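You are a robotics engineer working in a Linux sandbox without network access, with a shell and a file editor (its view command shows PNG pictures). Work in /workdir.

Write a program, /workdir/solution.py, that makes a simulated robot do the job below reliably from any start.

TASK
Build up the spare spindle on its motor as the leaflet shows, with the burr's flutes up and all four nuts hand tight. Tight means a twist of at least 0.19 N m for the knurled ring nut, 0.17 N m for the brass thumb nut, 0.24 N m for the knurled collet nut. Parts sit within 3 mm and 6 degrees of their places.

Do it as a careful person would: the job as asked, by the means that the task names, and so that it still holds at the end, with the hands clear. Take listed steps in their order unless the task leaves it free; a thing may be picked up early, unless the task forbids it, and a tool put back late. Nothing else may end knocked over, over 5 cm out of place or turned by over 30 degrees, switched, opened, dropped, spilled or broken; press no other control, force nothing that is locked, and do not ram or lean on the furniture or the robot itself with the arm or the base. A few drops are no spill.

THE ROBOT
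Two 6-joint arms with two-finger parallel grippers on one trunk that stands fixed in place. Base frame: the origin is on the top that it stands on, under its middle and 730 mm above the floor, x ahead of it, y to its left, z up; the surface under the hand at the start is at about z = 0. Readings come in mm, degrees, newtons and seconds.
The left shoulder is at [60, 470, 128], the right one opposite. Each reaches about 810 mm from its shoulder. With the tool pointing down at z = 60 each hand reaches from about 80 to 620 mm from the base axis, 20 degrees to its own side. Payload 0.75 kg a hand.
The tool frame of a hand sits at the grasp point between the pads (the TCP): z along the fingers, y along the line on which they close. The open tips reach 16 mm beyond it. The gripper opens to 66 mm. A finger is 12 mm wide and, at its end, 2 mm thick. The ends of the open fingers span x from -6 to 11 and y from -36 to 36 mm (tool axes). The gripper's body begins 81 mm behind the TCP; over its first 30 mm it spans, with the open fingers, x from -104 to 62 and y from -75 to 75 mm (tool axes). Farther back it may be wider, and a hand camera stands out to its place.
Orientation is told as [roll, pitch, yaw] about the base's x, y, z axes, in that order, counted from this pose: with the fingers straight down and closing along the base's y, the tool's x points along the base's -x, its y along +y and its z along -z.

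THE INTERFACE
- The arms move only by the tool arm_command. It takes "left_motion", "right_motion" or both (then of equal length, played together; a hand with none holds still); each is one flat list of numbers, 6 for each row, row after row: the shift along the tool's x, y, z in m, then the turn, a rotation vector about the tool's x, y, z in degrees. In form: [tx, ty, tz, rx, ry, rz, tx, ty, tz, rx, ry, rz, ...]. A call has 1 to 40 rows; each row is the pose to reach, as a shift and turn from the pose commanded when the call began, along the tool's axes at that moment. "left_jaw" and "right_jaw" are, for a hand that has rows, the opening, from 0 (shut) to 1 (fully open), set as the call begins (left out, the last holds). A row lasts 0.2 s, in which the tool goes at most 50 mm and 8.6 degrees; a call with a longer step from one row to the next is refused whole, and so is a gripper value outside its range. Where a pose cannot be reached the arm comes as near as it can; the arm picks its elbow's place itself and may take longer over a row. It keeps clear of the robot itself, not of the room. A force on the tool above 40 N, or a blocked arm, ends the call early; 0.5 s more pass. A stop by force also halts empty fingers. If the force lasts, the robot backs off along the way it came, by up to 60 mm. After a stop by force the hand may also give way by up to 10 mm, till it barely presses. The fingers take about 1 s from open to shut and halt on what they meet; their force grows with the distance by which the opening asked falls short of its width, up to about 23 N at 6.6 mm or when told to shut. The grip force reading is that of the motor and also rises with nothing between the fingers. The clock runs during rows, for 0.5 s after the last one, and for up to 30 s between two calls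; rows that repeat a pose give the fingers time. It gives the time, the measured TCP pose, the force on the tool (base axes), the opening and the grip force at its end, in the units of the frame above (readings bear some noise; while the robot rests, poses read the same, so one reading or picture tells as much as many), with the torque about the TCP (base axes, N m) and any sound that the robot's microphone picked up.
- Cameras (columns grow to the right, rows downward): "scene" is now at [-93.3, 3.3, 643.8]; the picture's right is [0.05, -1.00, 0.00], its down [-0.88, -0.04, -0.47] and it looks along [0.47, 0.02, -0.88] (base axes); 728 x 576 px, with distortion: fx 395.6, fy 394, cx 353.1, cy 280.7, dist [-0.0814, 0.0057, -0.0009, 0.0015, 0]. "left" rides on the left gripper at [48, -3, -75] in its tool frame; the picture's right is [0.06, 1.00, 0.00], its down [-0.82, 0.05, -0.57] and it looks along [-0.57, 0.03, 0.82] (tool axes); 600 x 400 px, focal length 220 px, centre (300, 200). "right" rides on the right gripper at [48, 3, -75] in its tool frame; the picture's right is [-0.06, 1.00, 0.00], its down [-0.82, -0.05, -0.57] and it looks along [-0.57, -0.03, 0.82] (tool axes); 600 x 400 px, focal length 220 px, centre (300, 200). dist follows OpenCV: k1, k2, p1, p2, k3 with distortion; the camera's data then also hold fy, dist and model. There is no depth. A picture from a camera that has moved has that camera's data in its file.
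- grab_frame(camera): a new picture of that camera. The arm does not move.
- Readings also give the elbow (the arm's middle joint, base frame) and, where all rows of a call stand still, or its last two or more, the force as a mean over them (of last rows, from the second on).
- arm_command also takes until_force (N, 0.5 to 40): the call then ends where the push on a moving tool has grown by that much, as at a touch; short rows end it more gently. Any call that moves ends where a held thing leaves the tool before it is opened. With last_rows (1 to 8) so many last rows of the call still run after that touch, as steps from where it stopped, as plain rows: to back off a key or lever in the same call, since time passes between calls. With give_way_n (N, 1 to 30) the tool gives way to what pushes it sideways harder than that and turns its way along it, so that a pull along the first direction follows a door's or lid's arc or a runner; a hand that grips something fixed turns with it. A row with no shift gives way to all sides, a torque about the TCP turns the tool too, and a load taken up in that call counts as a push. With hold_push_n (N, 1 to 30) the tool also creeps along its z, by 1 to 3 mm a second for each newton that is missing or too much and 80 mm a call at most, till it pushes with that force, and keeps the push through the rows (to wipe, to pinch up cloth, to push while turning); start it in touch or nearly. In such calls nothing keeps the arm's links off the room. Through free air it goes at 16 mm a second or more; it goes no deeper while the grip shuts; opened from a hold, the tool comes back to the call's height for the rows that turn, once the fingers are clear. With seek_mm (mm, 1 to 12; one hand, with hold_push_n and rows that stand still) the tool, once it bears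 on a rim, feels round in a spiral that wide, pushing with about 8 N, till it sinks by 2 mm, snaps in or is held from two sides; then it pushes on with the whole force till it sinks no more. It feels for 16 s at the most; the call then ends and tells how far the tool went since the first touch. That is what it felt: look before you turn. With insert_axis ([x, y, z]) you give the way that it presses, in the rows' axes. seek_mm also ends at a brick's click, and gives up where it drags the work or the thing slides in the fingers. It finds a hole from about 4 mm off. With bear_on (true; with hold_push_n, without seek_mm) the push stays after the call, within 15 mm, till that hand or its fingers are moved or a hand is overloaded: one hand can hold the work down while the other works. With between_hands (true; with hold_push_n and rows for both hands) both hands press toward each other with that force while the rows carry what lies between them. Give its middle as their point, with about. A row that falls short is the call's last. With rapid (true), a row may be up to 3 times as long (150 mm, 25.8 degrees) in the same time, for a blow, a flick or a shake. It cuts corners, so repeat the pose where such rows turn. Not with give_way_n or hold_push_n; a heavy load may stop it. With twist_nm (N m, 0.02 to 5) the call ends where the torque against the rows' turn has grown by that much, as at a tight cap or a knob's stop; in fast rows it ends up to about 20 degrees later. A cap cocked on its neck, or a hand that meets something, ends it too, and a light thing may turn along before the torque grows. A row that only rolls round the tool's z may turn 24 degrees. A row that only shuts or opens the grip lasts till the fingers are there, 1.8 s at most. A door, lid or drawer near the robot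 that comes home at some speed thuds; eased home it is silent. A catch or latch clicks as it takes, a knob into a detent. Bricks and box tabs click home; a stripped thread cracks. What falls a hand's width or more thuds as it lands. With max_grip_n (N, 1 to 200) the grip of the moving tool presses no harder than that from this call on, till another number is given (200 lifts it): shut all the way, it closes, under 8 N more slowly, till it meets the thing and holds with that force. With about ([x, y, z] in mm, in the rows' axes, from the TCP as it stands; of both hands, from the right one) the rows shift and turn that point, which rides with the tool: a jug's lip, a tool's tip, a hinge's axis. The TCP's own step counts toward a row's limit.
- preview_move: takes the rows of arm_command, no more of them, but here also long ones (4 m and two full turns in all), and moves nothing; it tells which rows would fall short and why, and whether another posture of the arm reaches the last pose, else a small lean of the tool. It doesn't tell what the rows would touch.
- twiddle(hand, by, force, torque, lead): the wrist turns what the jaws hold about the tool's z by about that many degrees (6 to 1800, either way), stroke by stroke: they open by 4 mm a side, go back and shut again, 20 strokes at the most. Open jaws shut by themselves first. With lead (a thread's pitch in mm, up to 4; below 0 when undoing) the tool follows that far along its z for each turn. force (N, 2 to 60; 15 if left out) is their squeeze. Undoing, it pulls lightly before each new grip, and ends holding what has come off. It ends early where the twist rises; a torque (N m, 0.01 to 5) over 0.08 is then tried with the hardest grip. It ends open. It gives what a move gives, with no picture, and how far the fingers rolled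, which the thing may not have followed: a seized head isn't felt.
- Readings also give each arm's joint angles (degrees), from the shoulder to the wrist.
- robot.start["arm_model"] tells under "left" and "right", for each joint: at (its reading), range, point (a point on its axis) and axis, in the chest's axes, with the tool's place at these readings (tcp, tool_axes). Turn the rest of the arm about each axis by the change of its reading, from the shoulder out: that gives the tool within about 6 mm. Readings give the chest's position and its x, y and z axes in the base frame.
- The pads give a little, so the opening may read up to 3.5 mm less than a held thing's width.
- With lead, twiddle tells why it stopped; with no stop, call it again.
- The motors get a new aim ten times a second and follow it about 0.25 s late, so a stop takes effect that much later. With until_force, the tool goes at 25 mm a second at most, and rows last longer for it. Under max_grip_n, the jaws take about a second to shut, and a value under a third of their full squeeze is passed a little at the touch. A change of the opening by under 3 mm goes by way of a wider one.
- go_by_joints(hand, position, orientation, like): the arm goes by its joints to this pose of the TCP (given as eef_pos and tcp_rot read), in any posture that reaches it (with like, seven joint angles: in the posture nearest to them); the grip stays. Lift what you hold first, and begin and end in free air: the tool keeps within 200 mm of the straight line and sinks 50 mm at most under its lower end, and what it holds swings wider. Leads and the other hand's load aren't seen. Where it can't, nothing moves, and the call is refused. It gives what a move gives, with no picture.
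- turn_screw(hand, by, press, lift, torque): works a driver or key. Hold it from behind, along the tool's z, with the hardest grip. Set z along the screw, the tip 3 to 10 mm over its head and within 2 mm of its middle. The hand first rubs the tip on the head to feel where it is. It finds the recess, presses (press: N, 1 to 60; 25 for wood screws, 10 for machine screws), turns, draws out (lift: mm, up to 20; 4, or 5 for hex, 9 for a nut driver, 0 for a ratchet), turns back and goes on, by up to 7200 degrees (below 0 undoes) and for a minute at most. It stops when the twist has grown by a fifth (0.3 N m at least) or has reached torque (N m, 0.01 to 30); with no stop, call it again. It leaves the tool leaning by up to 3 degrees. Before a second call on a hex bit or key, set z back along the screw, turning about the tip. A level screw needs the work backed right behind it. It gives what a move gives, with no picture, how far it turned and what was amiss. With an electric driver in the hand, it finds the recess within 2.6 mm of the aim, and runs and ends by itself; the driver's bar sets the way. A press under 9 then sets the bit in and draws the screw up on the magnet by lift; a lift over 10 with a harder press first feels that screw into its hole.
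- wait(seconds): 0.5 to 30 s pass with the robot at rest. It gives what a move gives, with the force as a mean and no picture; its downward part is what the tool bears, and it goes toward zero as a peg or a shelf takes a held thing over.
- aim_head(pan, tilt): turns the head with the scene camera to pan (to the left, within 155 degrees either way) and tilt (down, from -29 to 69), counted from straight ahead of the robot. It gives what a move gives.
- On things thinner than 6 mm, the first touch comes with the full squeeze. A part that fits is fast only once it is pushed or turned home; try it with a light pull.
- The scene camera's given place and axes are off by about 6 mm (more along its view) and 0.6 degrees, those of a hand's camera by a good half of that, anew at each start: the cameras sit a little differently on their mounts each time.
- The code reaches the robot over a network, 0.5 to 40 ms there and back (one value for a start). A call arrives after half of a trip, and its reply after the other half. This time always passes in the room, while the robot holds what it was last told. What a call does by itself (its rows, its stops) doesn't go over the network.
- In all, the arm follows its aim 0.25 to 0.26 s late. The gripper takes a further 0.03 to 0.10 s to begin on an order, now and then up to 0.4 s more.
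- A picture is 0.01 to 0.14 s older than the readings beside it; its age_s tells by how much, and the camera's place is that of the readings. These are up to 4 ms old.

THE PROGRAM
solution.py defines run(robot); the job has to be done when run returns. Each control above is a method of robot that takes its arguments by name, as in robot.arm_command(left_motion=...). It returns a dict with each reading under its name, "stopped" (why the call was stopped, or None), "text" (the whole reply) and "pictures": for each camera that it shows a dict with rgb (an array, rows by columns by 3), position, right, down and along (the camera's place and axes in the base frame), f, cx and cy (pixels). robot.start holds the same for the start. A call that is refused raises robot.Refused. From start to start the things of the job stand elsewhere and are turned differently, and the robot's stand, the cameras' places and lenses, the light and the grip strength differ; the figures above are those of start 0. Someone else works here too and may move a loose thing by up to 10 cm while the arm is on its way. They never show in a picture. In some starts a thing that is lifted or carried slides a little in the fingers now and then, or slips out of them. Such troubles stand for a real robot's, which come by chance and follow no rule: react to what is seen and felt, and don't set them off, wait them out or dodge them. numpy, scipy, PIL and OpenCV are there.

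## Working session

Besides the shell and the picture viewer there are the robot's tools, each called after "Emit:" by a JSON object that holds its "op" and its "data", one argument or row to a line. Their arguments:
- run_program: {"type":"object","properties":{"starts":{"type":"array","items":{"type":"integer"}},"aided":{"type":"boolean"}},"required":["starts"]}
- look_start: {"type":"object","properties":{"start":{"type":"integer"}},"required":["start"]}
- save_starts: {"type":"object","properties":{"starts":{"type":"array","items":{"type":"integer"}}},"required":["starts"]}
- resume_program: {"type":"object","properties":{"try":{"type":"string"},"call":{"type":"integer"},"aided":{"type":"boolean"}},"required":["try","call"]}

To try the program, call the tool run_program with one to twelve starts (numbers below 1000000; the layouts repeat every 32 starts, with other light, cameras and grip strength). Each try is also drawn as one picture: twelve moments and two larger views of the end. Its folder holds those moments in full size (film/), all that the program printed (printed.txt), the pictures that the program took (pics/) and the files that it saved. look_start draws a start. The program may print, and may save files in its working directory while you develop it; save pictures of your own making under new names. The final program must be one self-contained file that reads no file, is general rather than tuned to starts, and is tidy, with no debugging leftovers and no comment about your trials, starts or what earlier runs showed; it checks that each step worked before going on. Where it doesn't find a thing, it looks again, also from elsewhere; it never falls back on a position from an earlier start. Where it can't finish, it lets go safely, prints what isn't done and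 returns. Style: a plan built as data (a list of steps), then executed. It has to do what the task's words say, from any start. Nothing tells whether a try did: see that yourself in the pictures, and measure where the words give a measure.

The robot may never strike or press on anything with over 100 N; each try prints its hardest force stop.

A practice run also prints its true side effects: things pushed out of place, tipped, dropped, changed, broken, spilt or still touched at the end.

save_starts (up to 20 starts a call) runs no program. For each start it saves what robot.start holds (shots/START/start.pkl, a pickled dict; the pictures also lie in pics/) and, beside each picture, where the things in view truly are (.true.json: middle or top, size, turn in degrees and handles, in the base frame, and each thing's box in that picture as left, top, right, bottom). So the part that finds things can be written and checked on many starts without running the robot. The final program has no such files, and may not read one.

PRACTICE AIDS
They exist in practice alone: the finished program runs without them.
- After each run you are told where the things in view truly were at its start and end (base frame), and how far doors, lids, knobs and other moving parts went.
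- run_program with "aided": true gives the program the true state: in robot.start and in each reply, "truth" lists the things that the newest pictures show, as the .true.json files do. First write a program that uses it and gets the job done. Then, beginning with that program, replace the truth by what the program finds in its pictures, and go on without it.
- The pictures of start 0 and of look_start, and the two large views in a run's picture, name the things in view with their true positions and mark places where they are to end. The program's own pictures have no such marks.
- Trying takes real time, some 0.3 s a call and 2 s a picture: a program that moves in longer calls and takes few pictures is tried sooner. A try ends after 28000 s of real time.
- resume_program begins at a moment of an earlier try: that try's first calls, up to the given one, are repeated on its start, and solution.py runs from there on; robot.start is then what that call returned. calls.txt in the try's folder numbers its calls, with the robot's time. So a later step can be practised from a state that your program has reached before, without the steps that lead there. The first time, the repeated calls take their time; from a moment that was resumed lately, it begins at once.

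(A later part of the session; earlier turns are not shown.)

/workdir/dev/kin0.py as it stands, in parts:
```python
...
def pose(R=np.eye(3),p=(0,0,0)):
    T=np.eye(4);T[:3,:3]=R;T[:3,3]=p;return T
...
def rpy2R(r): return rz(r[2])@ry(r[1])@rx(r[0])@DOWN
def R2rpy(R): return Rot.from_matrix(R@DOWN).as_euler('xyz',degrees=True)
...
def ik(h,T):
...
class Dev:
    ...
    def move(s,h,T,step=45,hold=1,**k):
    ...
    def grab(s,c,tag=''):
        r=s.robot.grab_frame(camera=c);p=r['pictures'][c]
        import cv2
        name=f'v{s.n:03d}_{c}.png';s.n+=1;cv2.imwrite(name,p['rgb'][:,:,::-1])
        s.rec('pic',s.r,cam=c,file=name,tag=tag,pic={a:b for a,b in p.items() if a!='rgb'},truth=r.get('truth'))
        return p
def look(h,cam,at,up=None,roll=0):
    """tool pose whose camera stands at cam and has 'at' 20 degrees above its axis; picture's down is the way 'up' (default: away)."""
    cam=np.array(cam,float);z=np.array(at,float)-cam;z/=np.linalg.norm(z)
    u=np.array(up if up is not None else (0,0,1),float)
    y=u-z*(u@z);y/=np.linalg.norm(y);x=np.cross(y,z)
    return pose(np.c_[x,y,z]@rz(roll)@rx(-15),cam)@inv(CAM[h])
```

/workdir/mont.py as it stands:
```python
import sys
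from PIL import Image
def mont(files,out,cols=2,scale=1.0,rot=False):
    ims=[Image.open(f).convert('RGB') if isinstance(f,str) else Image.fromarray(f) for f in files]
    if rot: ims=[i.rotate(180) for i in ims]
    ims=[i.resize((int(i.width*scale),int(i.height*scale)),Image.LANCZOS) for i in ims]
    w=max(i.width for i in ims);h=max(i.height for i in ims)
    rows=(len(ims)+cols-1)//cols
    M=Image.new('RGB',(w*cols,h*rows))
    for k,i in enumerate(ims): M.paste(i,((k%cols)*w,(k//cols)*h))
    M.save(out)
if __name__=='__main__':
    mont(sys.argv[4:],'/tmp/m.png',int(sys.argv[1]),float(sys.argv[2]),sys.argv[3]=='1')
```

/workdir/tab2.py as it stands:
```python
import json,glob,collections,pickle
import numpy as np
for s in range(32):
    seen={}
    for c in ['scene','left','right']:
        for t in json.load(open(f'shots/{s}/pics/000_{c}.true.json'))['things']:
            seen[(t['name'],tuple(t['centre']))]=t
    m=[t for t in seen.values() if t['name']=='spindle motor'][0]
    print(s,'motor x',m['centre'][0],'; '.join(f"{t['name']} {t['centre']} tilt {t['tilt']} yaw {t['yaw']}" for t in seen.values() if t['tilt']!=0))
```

```bash
cd /workdir; cat > solution.py <<'E'
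import sys; sys.path.insert(0,'/workdir/dev')
from kin0 import *
def run(robot):
    d=Dev(robot); t0=time.time()
    def go(h,T,tag,via=None):
        if ik(h,T) is None: print('skip',tag); return
        if via is not None:
            A=d.cmd[h].copy();A[2,3]=max(A[2,3],via);B=T.copy();B[2,3]=max(B[2,3],via)
            for X in (A,B):
                while ik(h,X) is None: X[2,3]-=10
                if np.abs(X-d.cmd[h]).max()>1e-3: d.move(h,X,hold=0)
        d.move(h,T); d.grab(h,tag); print(tag,T[:3,3].round(),R2rpy(T[:3,:3]).round(),round(time.time()-t0),d.r['time'])
    P=lambda p,r: pose(rpy2R(r),p)
    h='left'
    go(h,P([240,30,260],[0,0,-90]),'top')
    go(h,P([240,30,260],[0,0,-45]),'top')
    go(h,P([240,30,260],[0,0,0]),'top')
    go(h,P([240,30,260],[0,0,45]),'top')
    go(h,P([240,30,260],[0,0,90]),'top')
    go(h,P([240,30,260],[0,0,-90]),'top')
    go(h,P([240,30,260],[0,0,-135]),'top')
    go(h,P([240,30,260],[0,0,-180]),'top')
    go(h,P([240,30,260],[0,0,-225]),'top')
    go(h,P([240,30,270],[0,0,-90]),'top')
    go(h,P([240,220,270],[0,0,-90]),'top')
    go(h,look(h,[240,230,240],[240,30,150]),'side')
    go(h,look(h,[180,200,200],[240,30,150]),'side')
    go(h,look(h,[330,200,200],[240,30,150]),'side')
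    go(h,look(h,[330,190,130],[240,30,110]),'side')
    go(h,look(h,[320,170,230],[240,30,200]),'side')
    go(h,P([260,250,270],[0,0,-90]),'mid')
    go(h,P([264,349,170],[0,0,-90]),'housing')
    go(h,P([264,349,130],[0,0,-0]),'housing')
    go(h,P([320,202,60],[0,0,-45]),'ring',via=150)
    go(h,P([410,255,50],[0,0,-45]),'spacer')
    go(h,P([471,213,50],[0,0,-45]),'bearing')
    go(h,P([400,80,130],[0,0,-90]),'shield',via=130)
    go(h,P([420,60,80],[0,0,-90]),'shield')
    go(h,P([300,300,250],[0,0,-90]),'mid',via=250)
    h='right'
    go(h,P([240,-200,280],[0,0,90]),'top')
    go(h,look(h,[240,-170,240],[240,30,150]),'side')
    go(h,look(h,[170,-150,200],[240,30,150]),'side')
    go(h,look(h,[300,-130,150],[240,30,110]),'side')
    go(h,P([240,-200,200],[0,0,90]),'mid')
    go(h,P([285,-209,80],[0,0,45]),'cnut')
    go(h,P([335,-260,100],[0,0,45]),'burr')
    go(h,look(h,[290,-340,100],[335,-260,50]),'burr')
    go(h,P([300,-375,50],[0,0,0]),'dust',via=140)
    go(h,P([367,-134,70],[0,0,90]),'tnut',via=140)
    go(h,P([152,-144,70],[0,0,90]),'dowel',via=160)
    # the other gripper
    go(h,P([260,-200,300],[0,0,90]),'mid',via=300)
    d.move('left',P([280,200,260],[0,0,-90]))
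    go(h,look(h,[240,-130,400],[280,200,340]),'grip')
    for yaw in (-45,0,45,90):
        d.move('left',P([280,200,260],[0,0,yaw])); d.grab(h,'grip'); d.grab('scene','grip')
    d.move('left',P([280,200,260],[0,0,0]),jaw=0,hold=6); d.grab(h,'grip'); d.grab('left','shut')
    d.move('left',P([280,200,260],[0,0,0]),jaw=0.5,hold=6); d.grab('left','half')
    print(time.time()-t0,d.r['time'])
E
```

```text
(no output)
```

Emit:
{"op": "run_program", "data": {
  "starts": [18,50]
}}

```text
start 18: the program ran to its end; ended at 116 s after 109 calls; force stops 0; side effects: none; picture: runs/005_start18/film.png
truly, at the start (base frame, mm): steel dowel middle [144.0, 124.0, 27.0], turned -45.0 degrees; steel dowel middle [152.0, -144.0, 27.0], turned -169.0 degrees; end shield middle [390.0, 53.0, 22.0], turned -132.0 degrees; ball bearing middle [35.0, 234.0, 6.0], turned 144.0 degrees; ball bearing middle [471.0, 213.0, 6.0], turned 93.0 degrees; brass spacer middle [410.0, 255.0, 8.0], turned -4.0 degrees; nose housing middle [264.0, 349.0, 50.0], turned 83.0 degrees; dust ring middle [300.0, -375.0, 5.0], turned -123.0 degrees; spring collet middle [397.0, -308.0, 14.0], turned 92.0 degrees; gold trimming burr middle [335.0, -260.0, 43.0], turned -90.0 degrees; knurled ring nut middle [320.0, 202.0, 18.0], turned 74.0 degrees; brass thumb nut middle [85.0, 144.0, 8.0], turned -79.0 degrees; brass thumb nut middle [367.0, -134.0, 20.0], turned -172.0 degrees; knurled collet nut middle [285.0, -209.0, 24.0], turned -77.0 degrees; spindle leaflet middle [524.0, -270.0, 133.0], turned -90.0 degrees; spindle motor middle [240.0, 30.0, 114.0], turned -90.0 degrees
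truly, at the end (base frame, mm): steel dowel middle [144.0, 124.0, 27.0], turned -45.0 degrees; steel dowel middle [152.0, -144.0, 27.0], turned -169.0 degrees; end shield middle [390.0, 53.0, 22.0], turned -132.0 degrees; ball bearing middle [35.0, 234.0, 6.0], turned 144.0 degrees; ball bearing middle [471.0, 213.0, 6.0], turned 93.0 degrees; brass spacer middle [410.0, 255.0, 8.0], turned -4.0 degrees; nose housing middle [264.0, 349.0, 50.0], turned 83.0 degrees; dust ring middle [300.0, -375.0, 5.0], turned -123.0 degrees; spring collet middle [397.0, -308.0, 14.0], turned 92.0 degrees; gold trimming burr middle [333.0, -259.0, 43.0], turned -90.0 degrees; knurled ring nut middle [320.0, 202.0, 18.0], turned 74.0 degrees; brass thumb nut middle [85.0, 144.0, 8.0], turned -79.0 degrees; brass thumb nut middle [367.0, -134.0, 20.0], turned -172.0 degrees; knurled collet nut middle [285.0, -209.0, 24.0], turned -77.0 degrees; spindle motor middle [240.0, 30.0, 114.0], turned -90.0 degrees; spindle kit board middle [255.0, 30.0, 12.0], turned -90.0 degrees
top [240.  30. 260.] [  0.   0. -90.] 4 3.0
top [240.  30. 260.] [  0.   0. -45.] 8 5.1
top [240.  30. 260.] [0. 0. 0.] 11 7.1
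top [240.  30. 260.] [ 0.  0. 45.] 14 9.1
top [240.  30. 260.] [ 0.  0. 90.] 18 11.1
top [240.  30. 260.] [  0.   0. -90.] 25 16.8
top [240.  30. 260.] [   0.    0. -135.] 28 18.8
top [240.  30. 260.] [   0.    0. -180.] 31 20.8
top [240.  30. 260.] [  0.   0. 135.] 35 22.8
top [240.  30. 270.] [  0.   0. -90.] 40 27.0
top [240. 220. 270.] [  0.   0. -90.] 43 28.8
side [240. 143. 222.] [  4. -46. -95.] 46 31.0
side [210. 116. 196.] [  5. -55. -76.] 49 32.5
side [289. 121. 197.] [   5.  -55. -124.] 54 35.1
side [287. 113. 140.] [   7.  -64. -127.] 56 36.3
side [276.  93. 234.] [   6.  -59. -126.] 59 37.7
mid [260. 250. 270.] [  0.   0. -90.] 63 40.5
housing [264. 349. 170.] [  0.   0. -90.] 66 42.0
housing [264. 349. 130.] [0. 0. 0.] 70 45.0
ring [320. 202.  60.] [  0.   0. -45.] 75 48.9
spacer [410. 255.  50.] [  0.   0. -45.] 78 50.3
bearing [471. 213.  50.] [  0.   0. -45.] 81 51.5
shield [400.  80. 130.] [  0.   0. -90.] 85 55.1
shield [420.  60.  80.] [  0.   0. -90.] 88 56.3
mid [300. 300. 250.] [  0.   0. -90.] 94 60.8
top [ 240. -200.  280.] [ 0.  0. 90.] 99 63.9
side [240. -83. 222.] [ -4. -46.  95.] 102 66.0
side [203. -67. 197.] [ -5. -56.  75.] 106 67.8
side [269. -46. 150.] [ -5. -57. 117.] 110 70.8
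mid [ 240. -200.  200.] [ 0.  0. 90.] 114 73.8
cnut [ 285. -209.   80.] [ 0.  0. 45.] 117 75.8
burr [ 335. -260.  100.] [ 0.  0. 45.] 120 77.0
burr [ 332. -265.   76.] [ -3. -42.  65.] 124 79.8
dust [ 300. -375.   50.] [0. 0. 0.] 130 84.9
tnut [ 367. -134.   70.] [ 0.  0. 90.] 136 89.7
dowel [ 152. -144.   70.] [ 0.  0. 90.] 140 93.3
mid [ 260. -200.  300.] [ 0.  0. 90.] 145 97.2
grip [251. -42. 404.] [ -6. -60.  90.] 150 100.9
176.1110987663269 115.7

start 50: the program ran to its end; ended at 118 s after 109 calls; force stops 0; side effects: none; picture: runs/005_start50/film.png
truly, at the start (base frame, mm): steel dowel middle [144.0, 124.0, 27.0], turned -45.0 degrees; steel dowel middle [152.0, -144.0, 27.0], turned -169.0 degrees; end shield middle [390.0, 53.0, 22.0], turned -132.0 degrees; ball bearing middle [35.0, 234.0, 6.0], turned 144.0 degrees; ball bearing middle [471.0, 213.0, 6.0], turned 93.0 degrees; brass spacer middle [410.0, 255.0, 8.0], turned -4.0 degrees; nose housing middle [264.0, 349.0, 50.0], turned 83.0 degrees; dust ring middle [300.0, -375.0, 5.0], turned -123.0 degrees; spring collet middle [397.0, -308.0, 14.0], turned 92.0 degrees; gold trimming burr middle [335.0, -260.0, 43.0], turned -90.0 degrees; knurled ring nut middle [320.0, 202.0, 18.0], turned 74.0 degrees; brass thumb nut middle [85.0, 144.0, 8.0], turned -79.0 degrees; brass thumb nut middle [367.0, -134.0, 20.0], turned -172.0 degrees; knurled collet nut middle [285.0, -209.0, 24.0], turned -77.0 degrees; spindle motor middle [240.0, 30.0, 114.0], turned -90.0 degrees; spindle kit board middle [255.0, 30.0, 12.0], turned -90.0 degrees
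truly, at the end (base frame, mm): steel dowel middle [144.0, 124.0, 27.0], turned -45.0 degrees; steel dowel middle [152.0, -144.0, 27.0], turned -169.0 degrees; end shield middle [390.0, 53.0, 22.0], turned -132.0 degrees; ball bearing middle [35.0, 234.0, 6.0], turned 144.0 degrees; ball bearing middle [471.0, 213.0, 6.0], turned 93.0 degrees; brass spacer middle [410.0, 255.0, 8.0], turned -4.0 degrees; nose housing middle [264.0, 349.0, 50.0], turned 83.0 degrees; dust ring middle [300.0, -375.0, 5.0], turned -123.0 degrees; spring collet middle [397.0, -308.0, 14.0], turned 92.0 degrees; gold trimming burr middle [332.0, -259.0, 43.0], turned -100.0 degrees; knurled ring nut middle [320.0, 202.0, 18.0], turned 74.0 degrees; brass thumb nut middle [85.0, 144.0, 8.0], turned -79.0 degrees; brass thumb nut middle [367.0, -134.0, 20.0], turned -172.0 degrees; knurled collet nut middle [285.0, -209.0, 24.0], turned -77.0 degrees; spindle motor middle [240.0, 30.0, 114.0], turned -90.0 degrees; spindle kit board middle [255.0, 30.0, 12.0], turned -90.0 degrees
top [240.  30. 260.] [  0.   0. -90.] 5 3.0
top [240.  30. 260.] [  0.   0. -45.] 9 5.1
top [240.  30. 260.] [0. 0. 0.] 12 7.1
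top [240.  30. 260.] [ 0.  0. 45.] 15 9.2
top [240.  30. 260.] [ 0.  0. 90.] 19 11.2
top [240.  30. 260.] [  0.   0. -90.] 25 17.2
top [240.  30. 260.] [   0.    0. -135.] 29 19.2
top [240.  30. 260.] [   0.    0. -180.] 32 21.3
top [240.  30. 260.] [  0.   0. 135.] 36 23.3
top [240.  30. 270.] [  0.   0. -90.] 41 27.6
top [240. 220. 270.] [  0.   0. -90.] 45 29.4
side [240. 143. 222.] [  4. -46. -95.] 49 31.6
side [210. 116. 196.] [  5. -55. -76.] 52 33.4
side [289. 121. 197.] [   5.  -55. -124.] 58 36.0
side [287. 113. 140.] [   7.  -64. -127.] 60 37.2
side [276.  93. 234.] [   6.  -59. -126.] 63 38.6
mid [260. 250. 270.] [  0.   0. -90.] 67 41.5
housing [264. 349. 170.] [  0.   0. -90.] 70 43.1
housing [264. 349. 130.] [0. 0. 0.] 74 46.1
ring [320. 202.  60.] [  0.   0. -45.] 80 50.1
spacer [410. 255.  50.] [  0.   0. -45.] 83 51.5
bearing [471. 213.  50.] [  0.   0. -45.] 86 52.7
shield [400.  80. 130.] [  0.   0. -90.] 91 56.5
shield [420.  60.  80.] [  0.   0. -90.] 94 57.7
mid [300. 300. 250.] [  0.   0. -90.] 101 62.1
top [ 240. -200.  280.] [ 0.  0. 90.] 105 65.2
side [240. -83. 222.] [ -4. -46.  95.] 109 67.4
side [203. -67. 197.] [ -5. -56.  75.] 112 69.2
side [269. -46. 150.] [ -5. -57. 117.] 116 72.3
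mid [ 240. -200.  200.] [ 0.  0. 90.] 120 75.3
cnut [ 285. -209.   80.] [ 0.  0. 45.] 124 77.4
burr [ 335. -260.  100.] [ 0.  0. 45.] 127 78.6
burr [ 332. -265.   76.] [ -3. -42.  65.] 132 81.4
dust [ 300. -375.   50.] [0. 0. 0.] 138 86.6
tnut [ 367. -134.   70.] [ 0.  0. 90.] 144 91.7
dowel [ 152. -144.   70.] [ 0.  0. 90.] 149 95.4
mid [ 260. -200.  300.] [ 0.  0. 90.] 154 99.4
grip [251. -42. 404.] [ -6. -60.  90.] 158 103.1
187.00544118881226 118.3
```

```bash
cd /workdir; ls runs; cat runs/*_start50/printed.txt | cut -c1-100
```

```text
002_start1
004_start18
005_start18
005_start50
top [240.  30. 260.] [  0.   0. -90.] 5 3.0
top [240.  30. 260.] [  0.   0. -45.] 9 5.1
top [240.  30. 260.] [0. 0. 0.] 12 7.1
top [240.  30. 260.] [ 0.  0. 45.] 15 9.2
top [240.  30. 260.] [ 0.  0. 90.] 19 11.2
top [240.  30. 260.] [  0.   0. -90.] 25 17.2
top [240.  30. 260.] [   0.    0. -135.] 29 19.2
top [240.  30. 260.] [   0.    0. -180.] 32 21.3
top [240.  30. 260.] [  0.   0. 135.] 36 23.3
top [240.  30. 270.] [  0.   0. -90.] 41 27.6
top [240. 220. 270.] [  0.   0. -90.] 45 29.4
side [240. 143. 222.] [  4. -46. -95.] 49 31.6
side [210. 116. 196.] [  5. -55. -76.] 52 33.4
side [289. 121. 197.] [   5.  -55. -124.] 58 36.0
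side [287. 113. 140.] [   7.  -64. -127.] 60 37.2
side [276.  93. 234.] [   6.  -59. -126.] 63 38.6
mid [260. 250. 270.] [  0.   0. -90.] 67 41.5
housing [264. 349. 170.] [  0.   0. -90.] 70 43.1
housing [264. 349. 130.] [0. 0. 0.] 74 46.1
ring [320. 202.  60.] [  0.   0. -45.] 80 50.1
spacer [410. 255.  50.] [  0.   0. -45.] 83 51.5
bearing [471. 213.  50.] [  0.   0. -45.] 86 52.7
shield [400.  80. 130.] [  0.   0. -90.] 91 56.5
shield [420.  60.  80.] [  0.   0. -90.] 94 57.7
mid [300. 300. 250.] [  0.   0. -90.] 101 62.1
top [ 240. -200.  280.] [ 0.  0. 90.] 105 65.2
side [240. -83. 222.] [ -4. -46.  95.] 109 67.4
side [203. -67. 197.] [ -5. -56.  75.] 112 69.2
side [269. -46. 150.] [ -5. -57. 117.] 116 72.3
mid [ 240. -200.  200.] [ 0.  0. 90.] 120 75.3
cnut [ 285. -209.   80.] [ 0.  0. 45.] 124 77.4
burr [ 335. -260.  100.] [ 0.  0. 45.] 127 78.6
burr [ 332. -265.   76.] [ -3. -42.  65.] 132 81.4
dust [ 300. -375.   50.] [0. 0. 0.] 138 86.6
tnut [ 367. -134.   70.] [ 0.  0. 90.] 144 91.7
dowel [ 152. -144.   70.] [ 0.  0. 90.] 149 95.4
mid [ 260. -200.  300.] [ 0.  0. 90.] 154 99.4
grip [251. -42. 404.] [ -6. -60.  90.] 158 103.1
187.00544118881226 118.3
```

```bash
cd /workdir/runs/005_start50; python3 /workdir/mont.py 3 1.1 1 v011* v012* v013* v014* v015* v026* ; cp /tmp/m.png /tmp/m1.png; python3 - <<'E'
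import sys;sys.path.insert(0,'/workdir')
from mont import mont
from PIL import Image
import numpy as np,glob
ims=[np.array(Image.open(glob.glob(f'v{i:03d}*')[0]))[30:260,185:415] for i in [17,18,19,20,21,23,30,31,32,33,34,35]]
mont(ims,'/tmp/m.png',4,1.8)
E
```

```text
(no output)
```

View /tmp/m1.png

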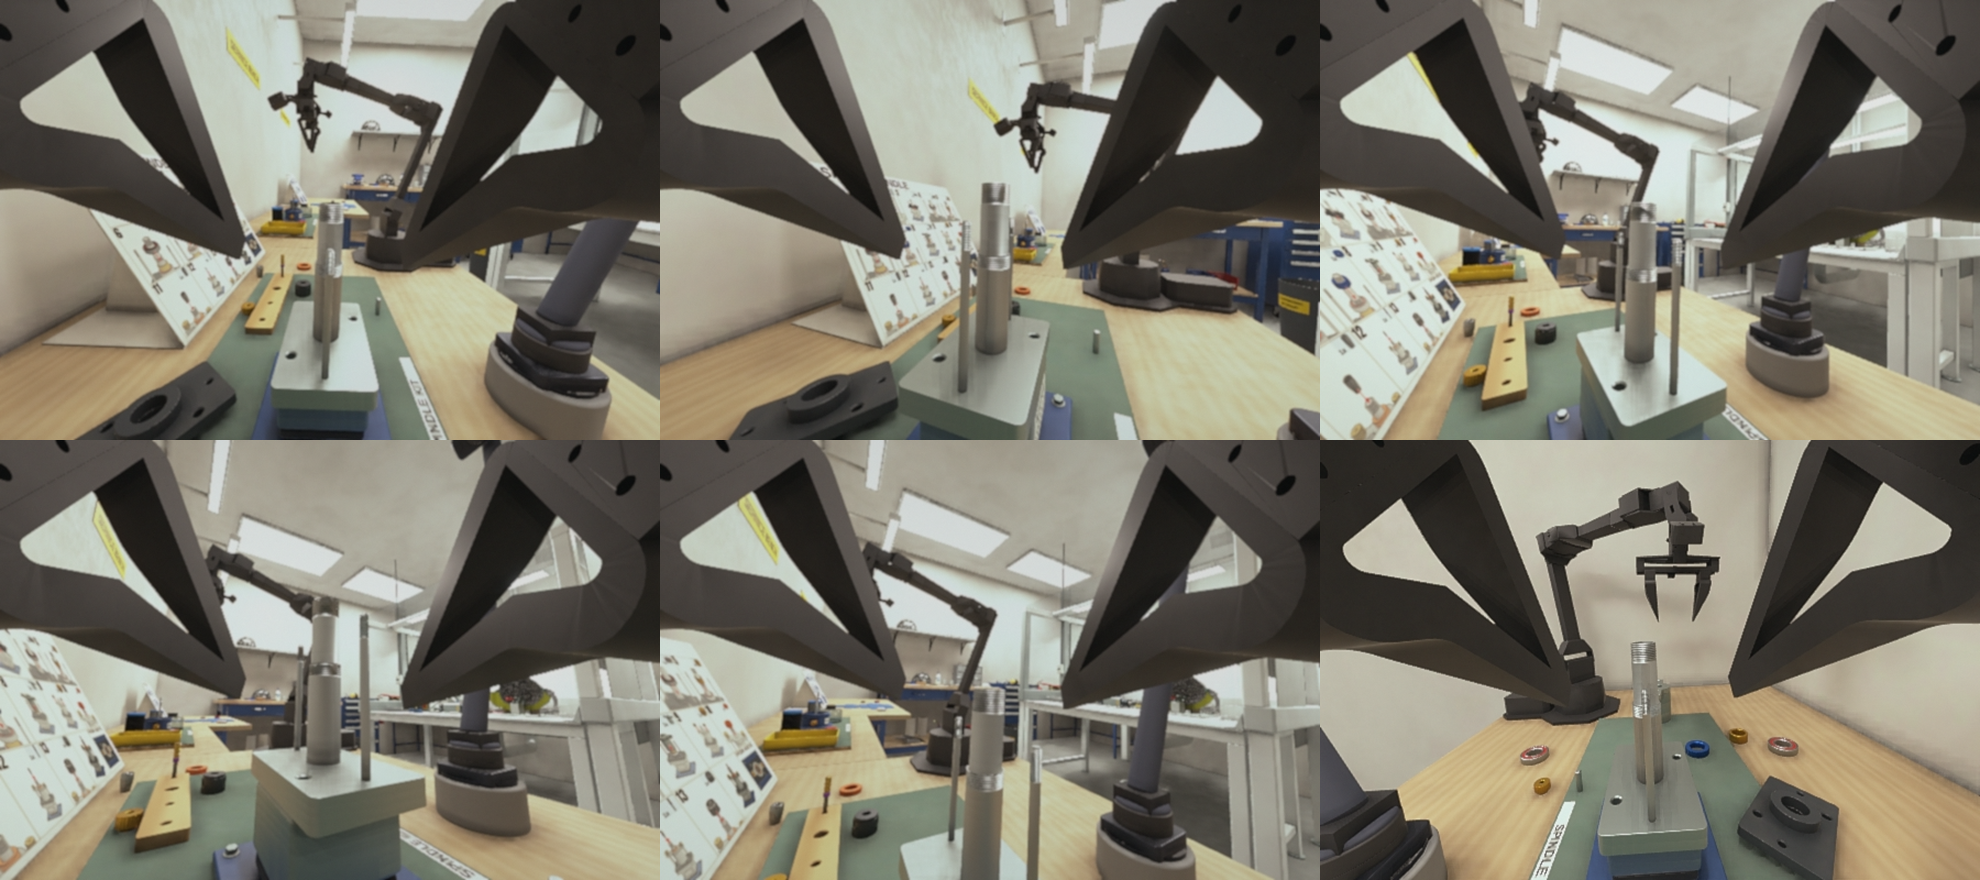

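View /tmp/m.png

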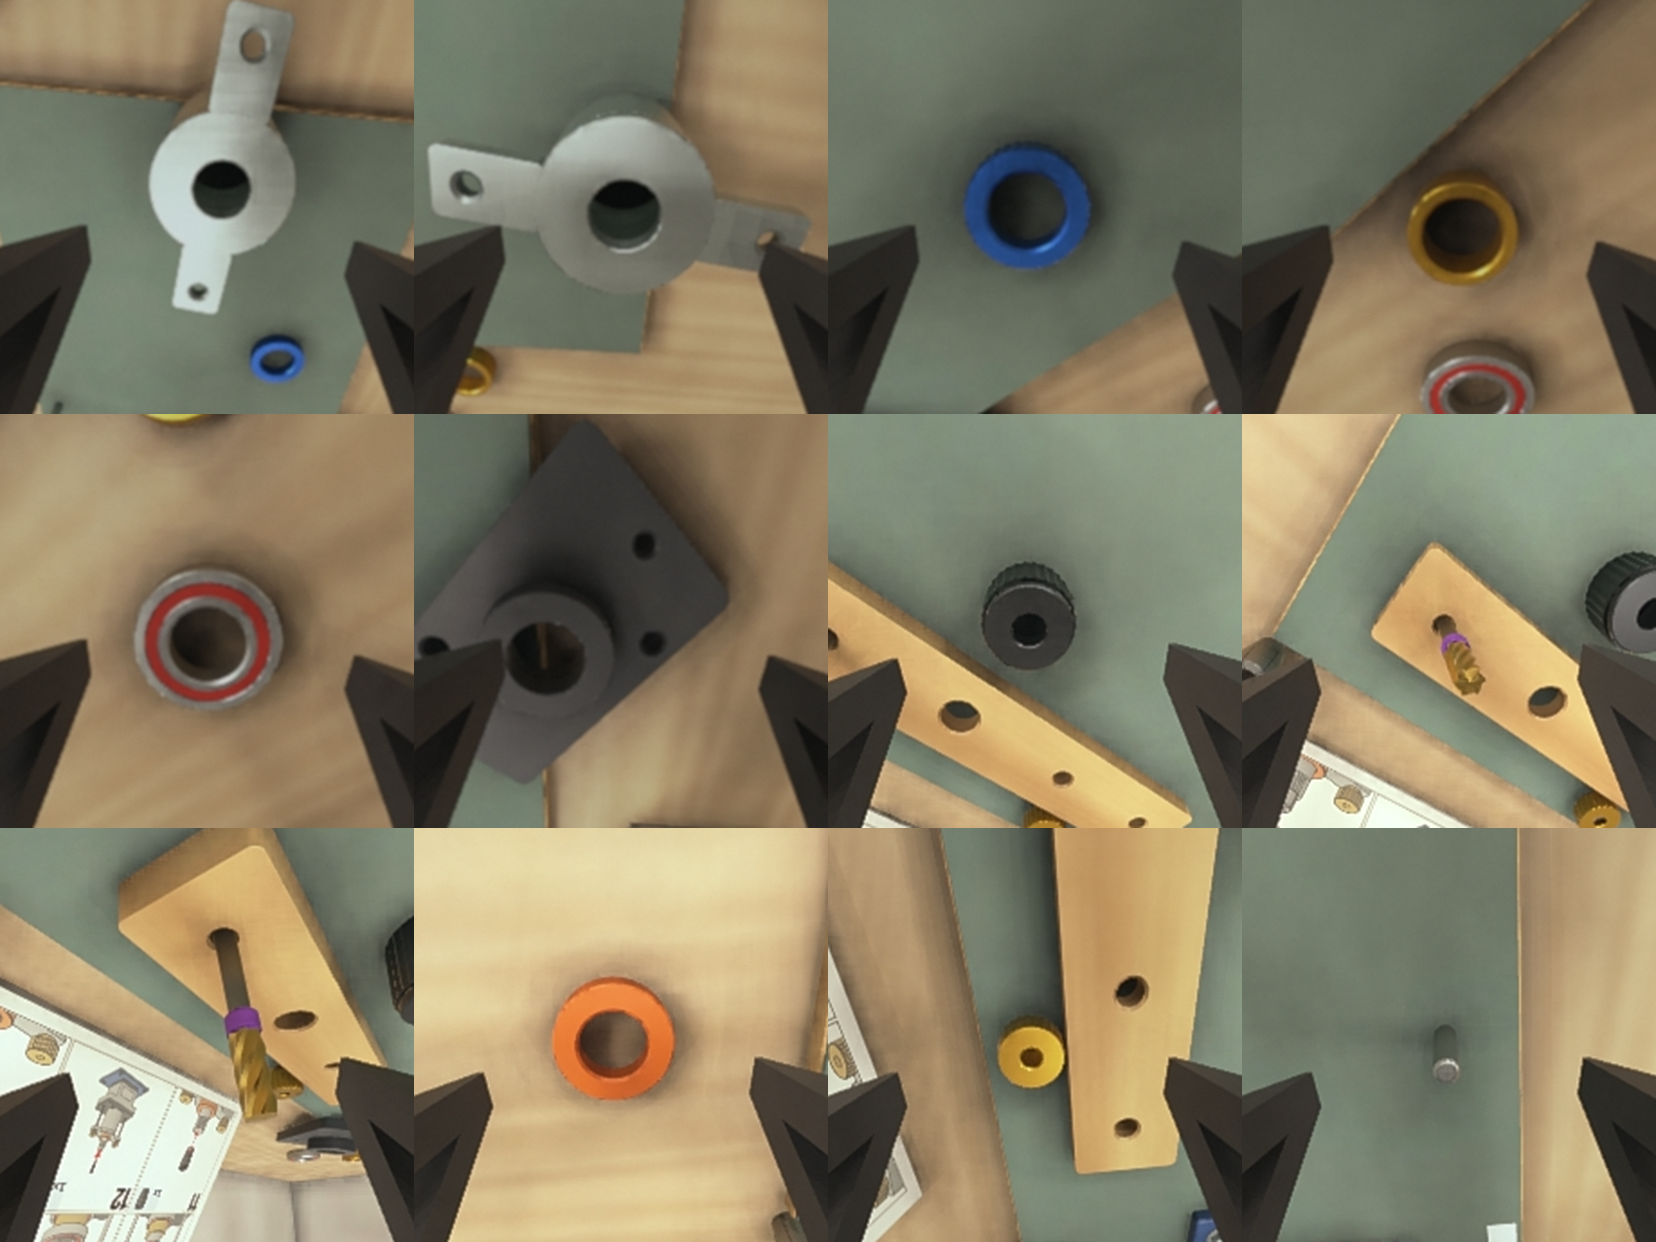

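```bash
cd /workdir/runs/005_start50; ls v03[6-9]* v04*; python3 - <<'E'
import sys;sys.path.insert(0,'/workdir')
from mont import mont
from PIL import Image
import numpy as np,glob
ims=[np.array(Image.open(glob.glob(f'v{i:03d}*')[0]).rotate(180))[60:300,200:400] for i in [37,38,40,42,44,46]]
ims=[(255*(i/255.)**0.6).astype(np.uint8) for i in ims]
mont(ims,'/tmp/m.png',3,2.6)
ims=[(255*(np.array(Image.open(f))/255.)**0.6).astype(np.uint8) for f in ['v047_left.png','v048_left.png']]
mont(ims,'/tmp/m1.png',2,1.3)
E
```

```text
v036_right.png
v037_right.png
v038_right.png
v039_scene.png
v040_right.png
v041_scene.png
v042_right.png
v043_scene.png
v044_right.png
v045_scene.png
v046_right.png
v047_left.png
v048_left.png
```

View /tmp/m.png

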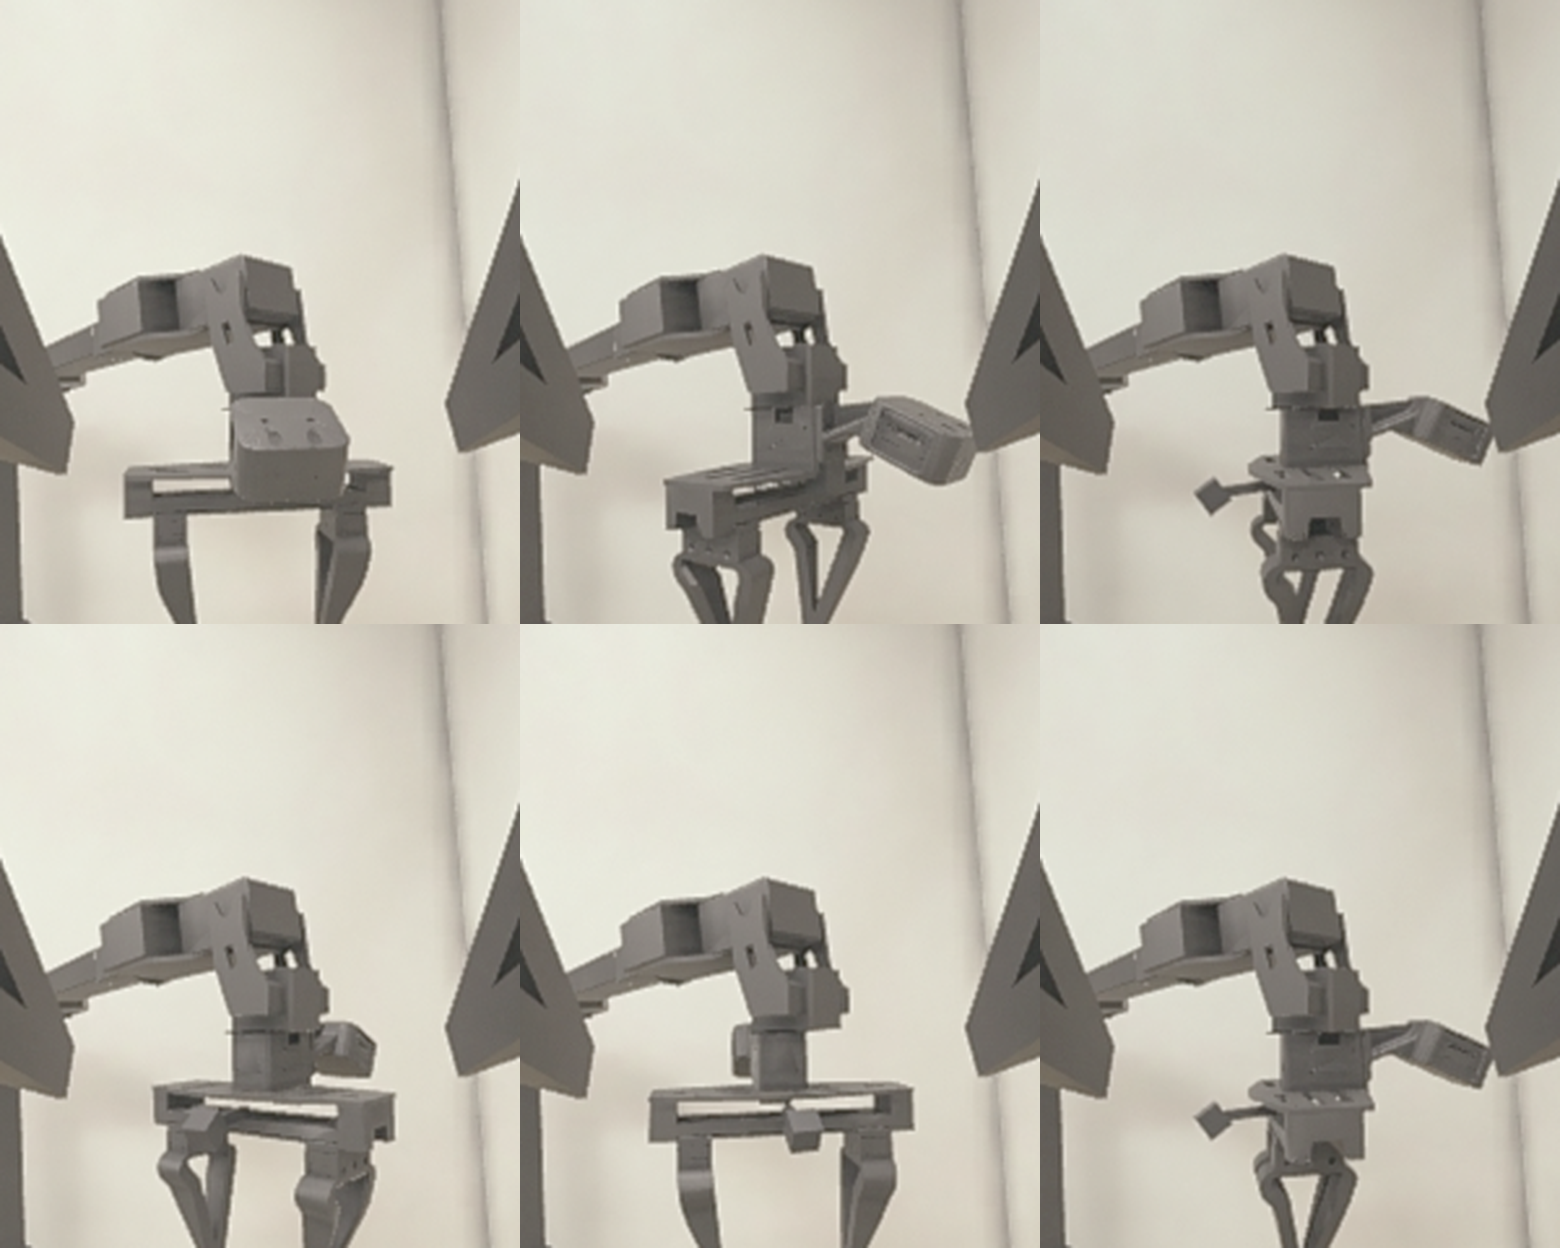

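View /tmp/m1.png

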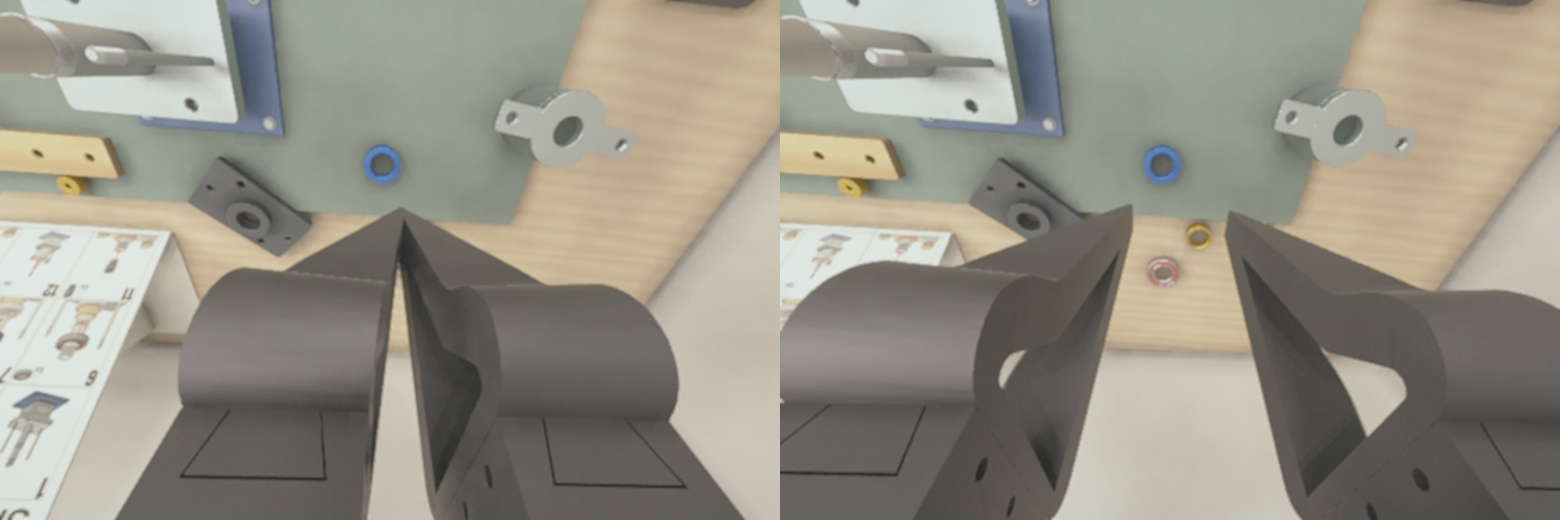

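```bash
cd /workdir
cd runs/005_start50; python3 - <<'E'
from PIL import Image,ImageDraw
im=Image.open('v000_left.png').crop((220,10,400,230)).resize((900,1100),Image.BICUBIC)
d=ImageDraw.Draw(im)
for x in range(220,400,20): d.line([((x-220+.5)*5,0),((x-220+.5)*5,10)],fill='red'); d.text(((x-220)*5,12),str(x),fill='red')
for y in range(20,230,20): d.line([(0,(y-10+.5)*5),(10,(y-10+.5)*5)],fill='red'); d.text((12,(y-10)*5),str(y),fill='red')
im2=Image.open('v028_right.png').rotate(180).crop((190,110,410,400)).resize((835,1100),Image.BICUBIC)
M=Image.new('RGB',(1735,1100));M.paste(im,(0,0));M.paste(im2,(900,0));M.save('/tmp/m.png')
E
```

```text
(no output)
```

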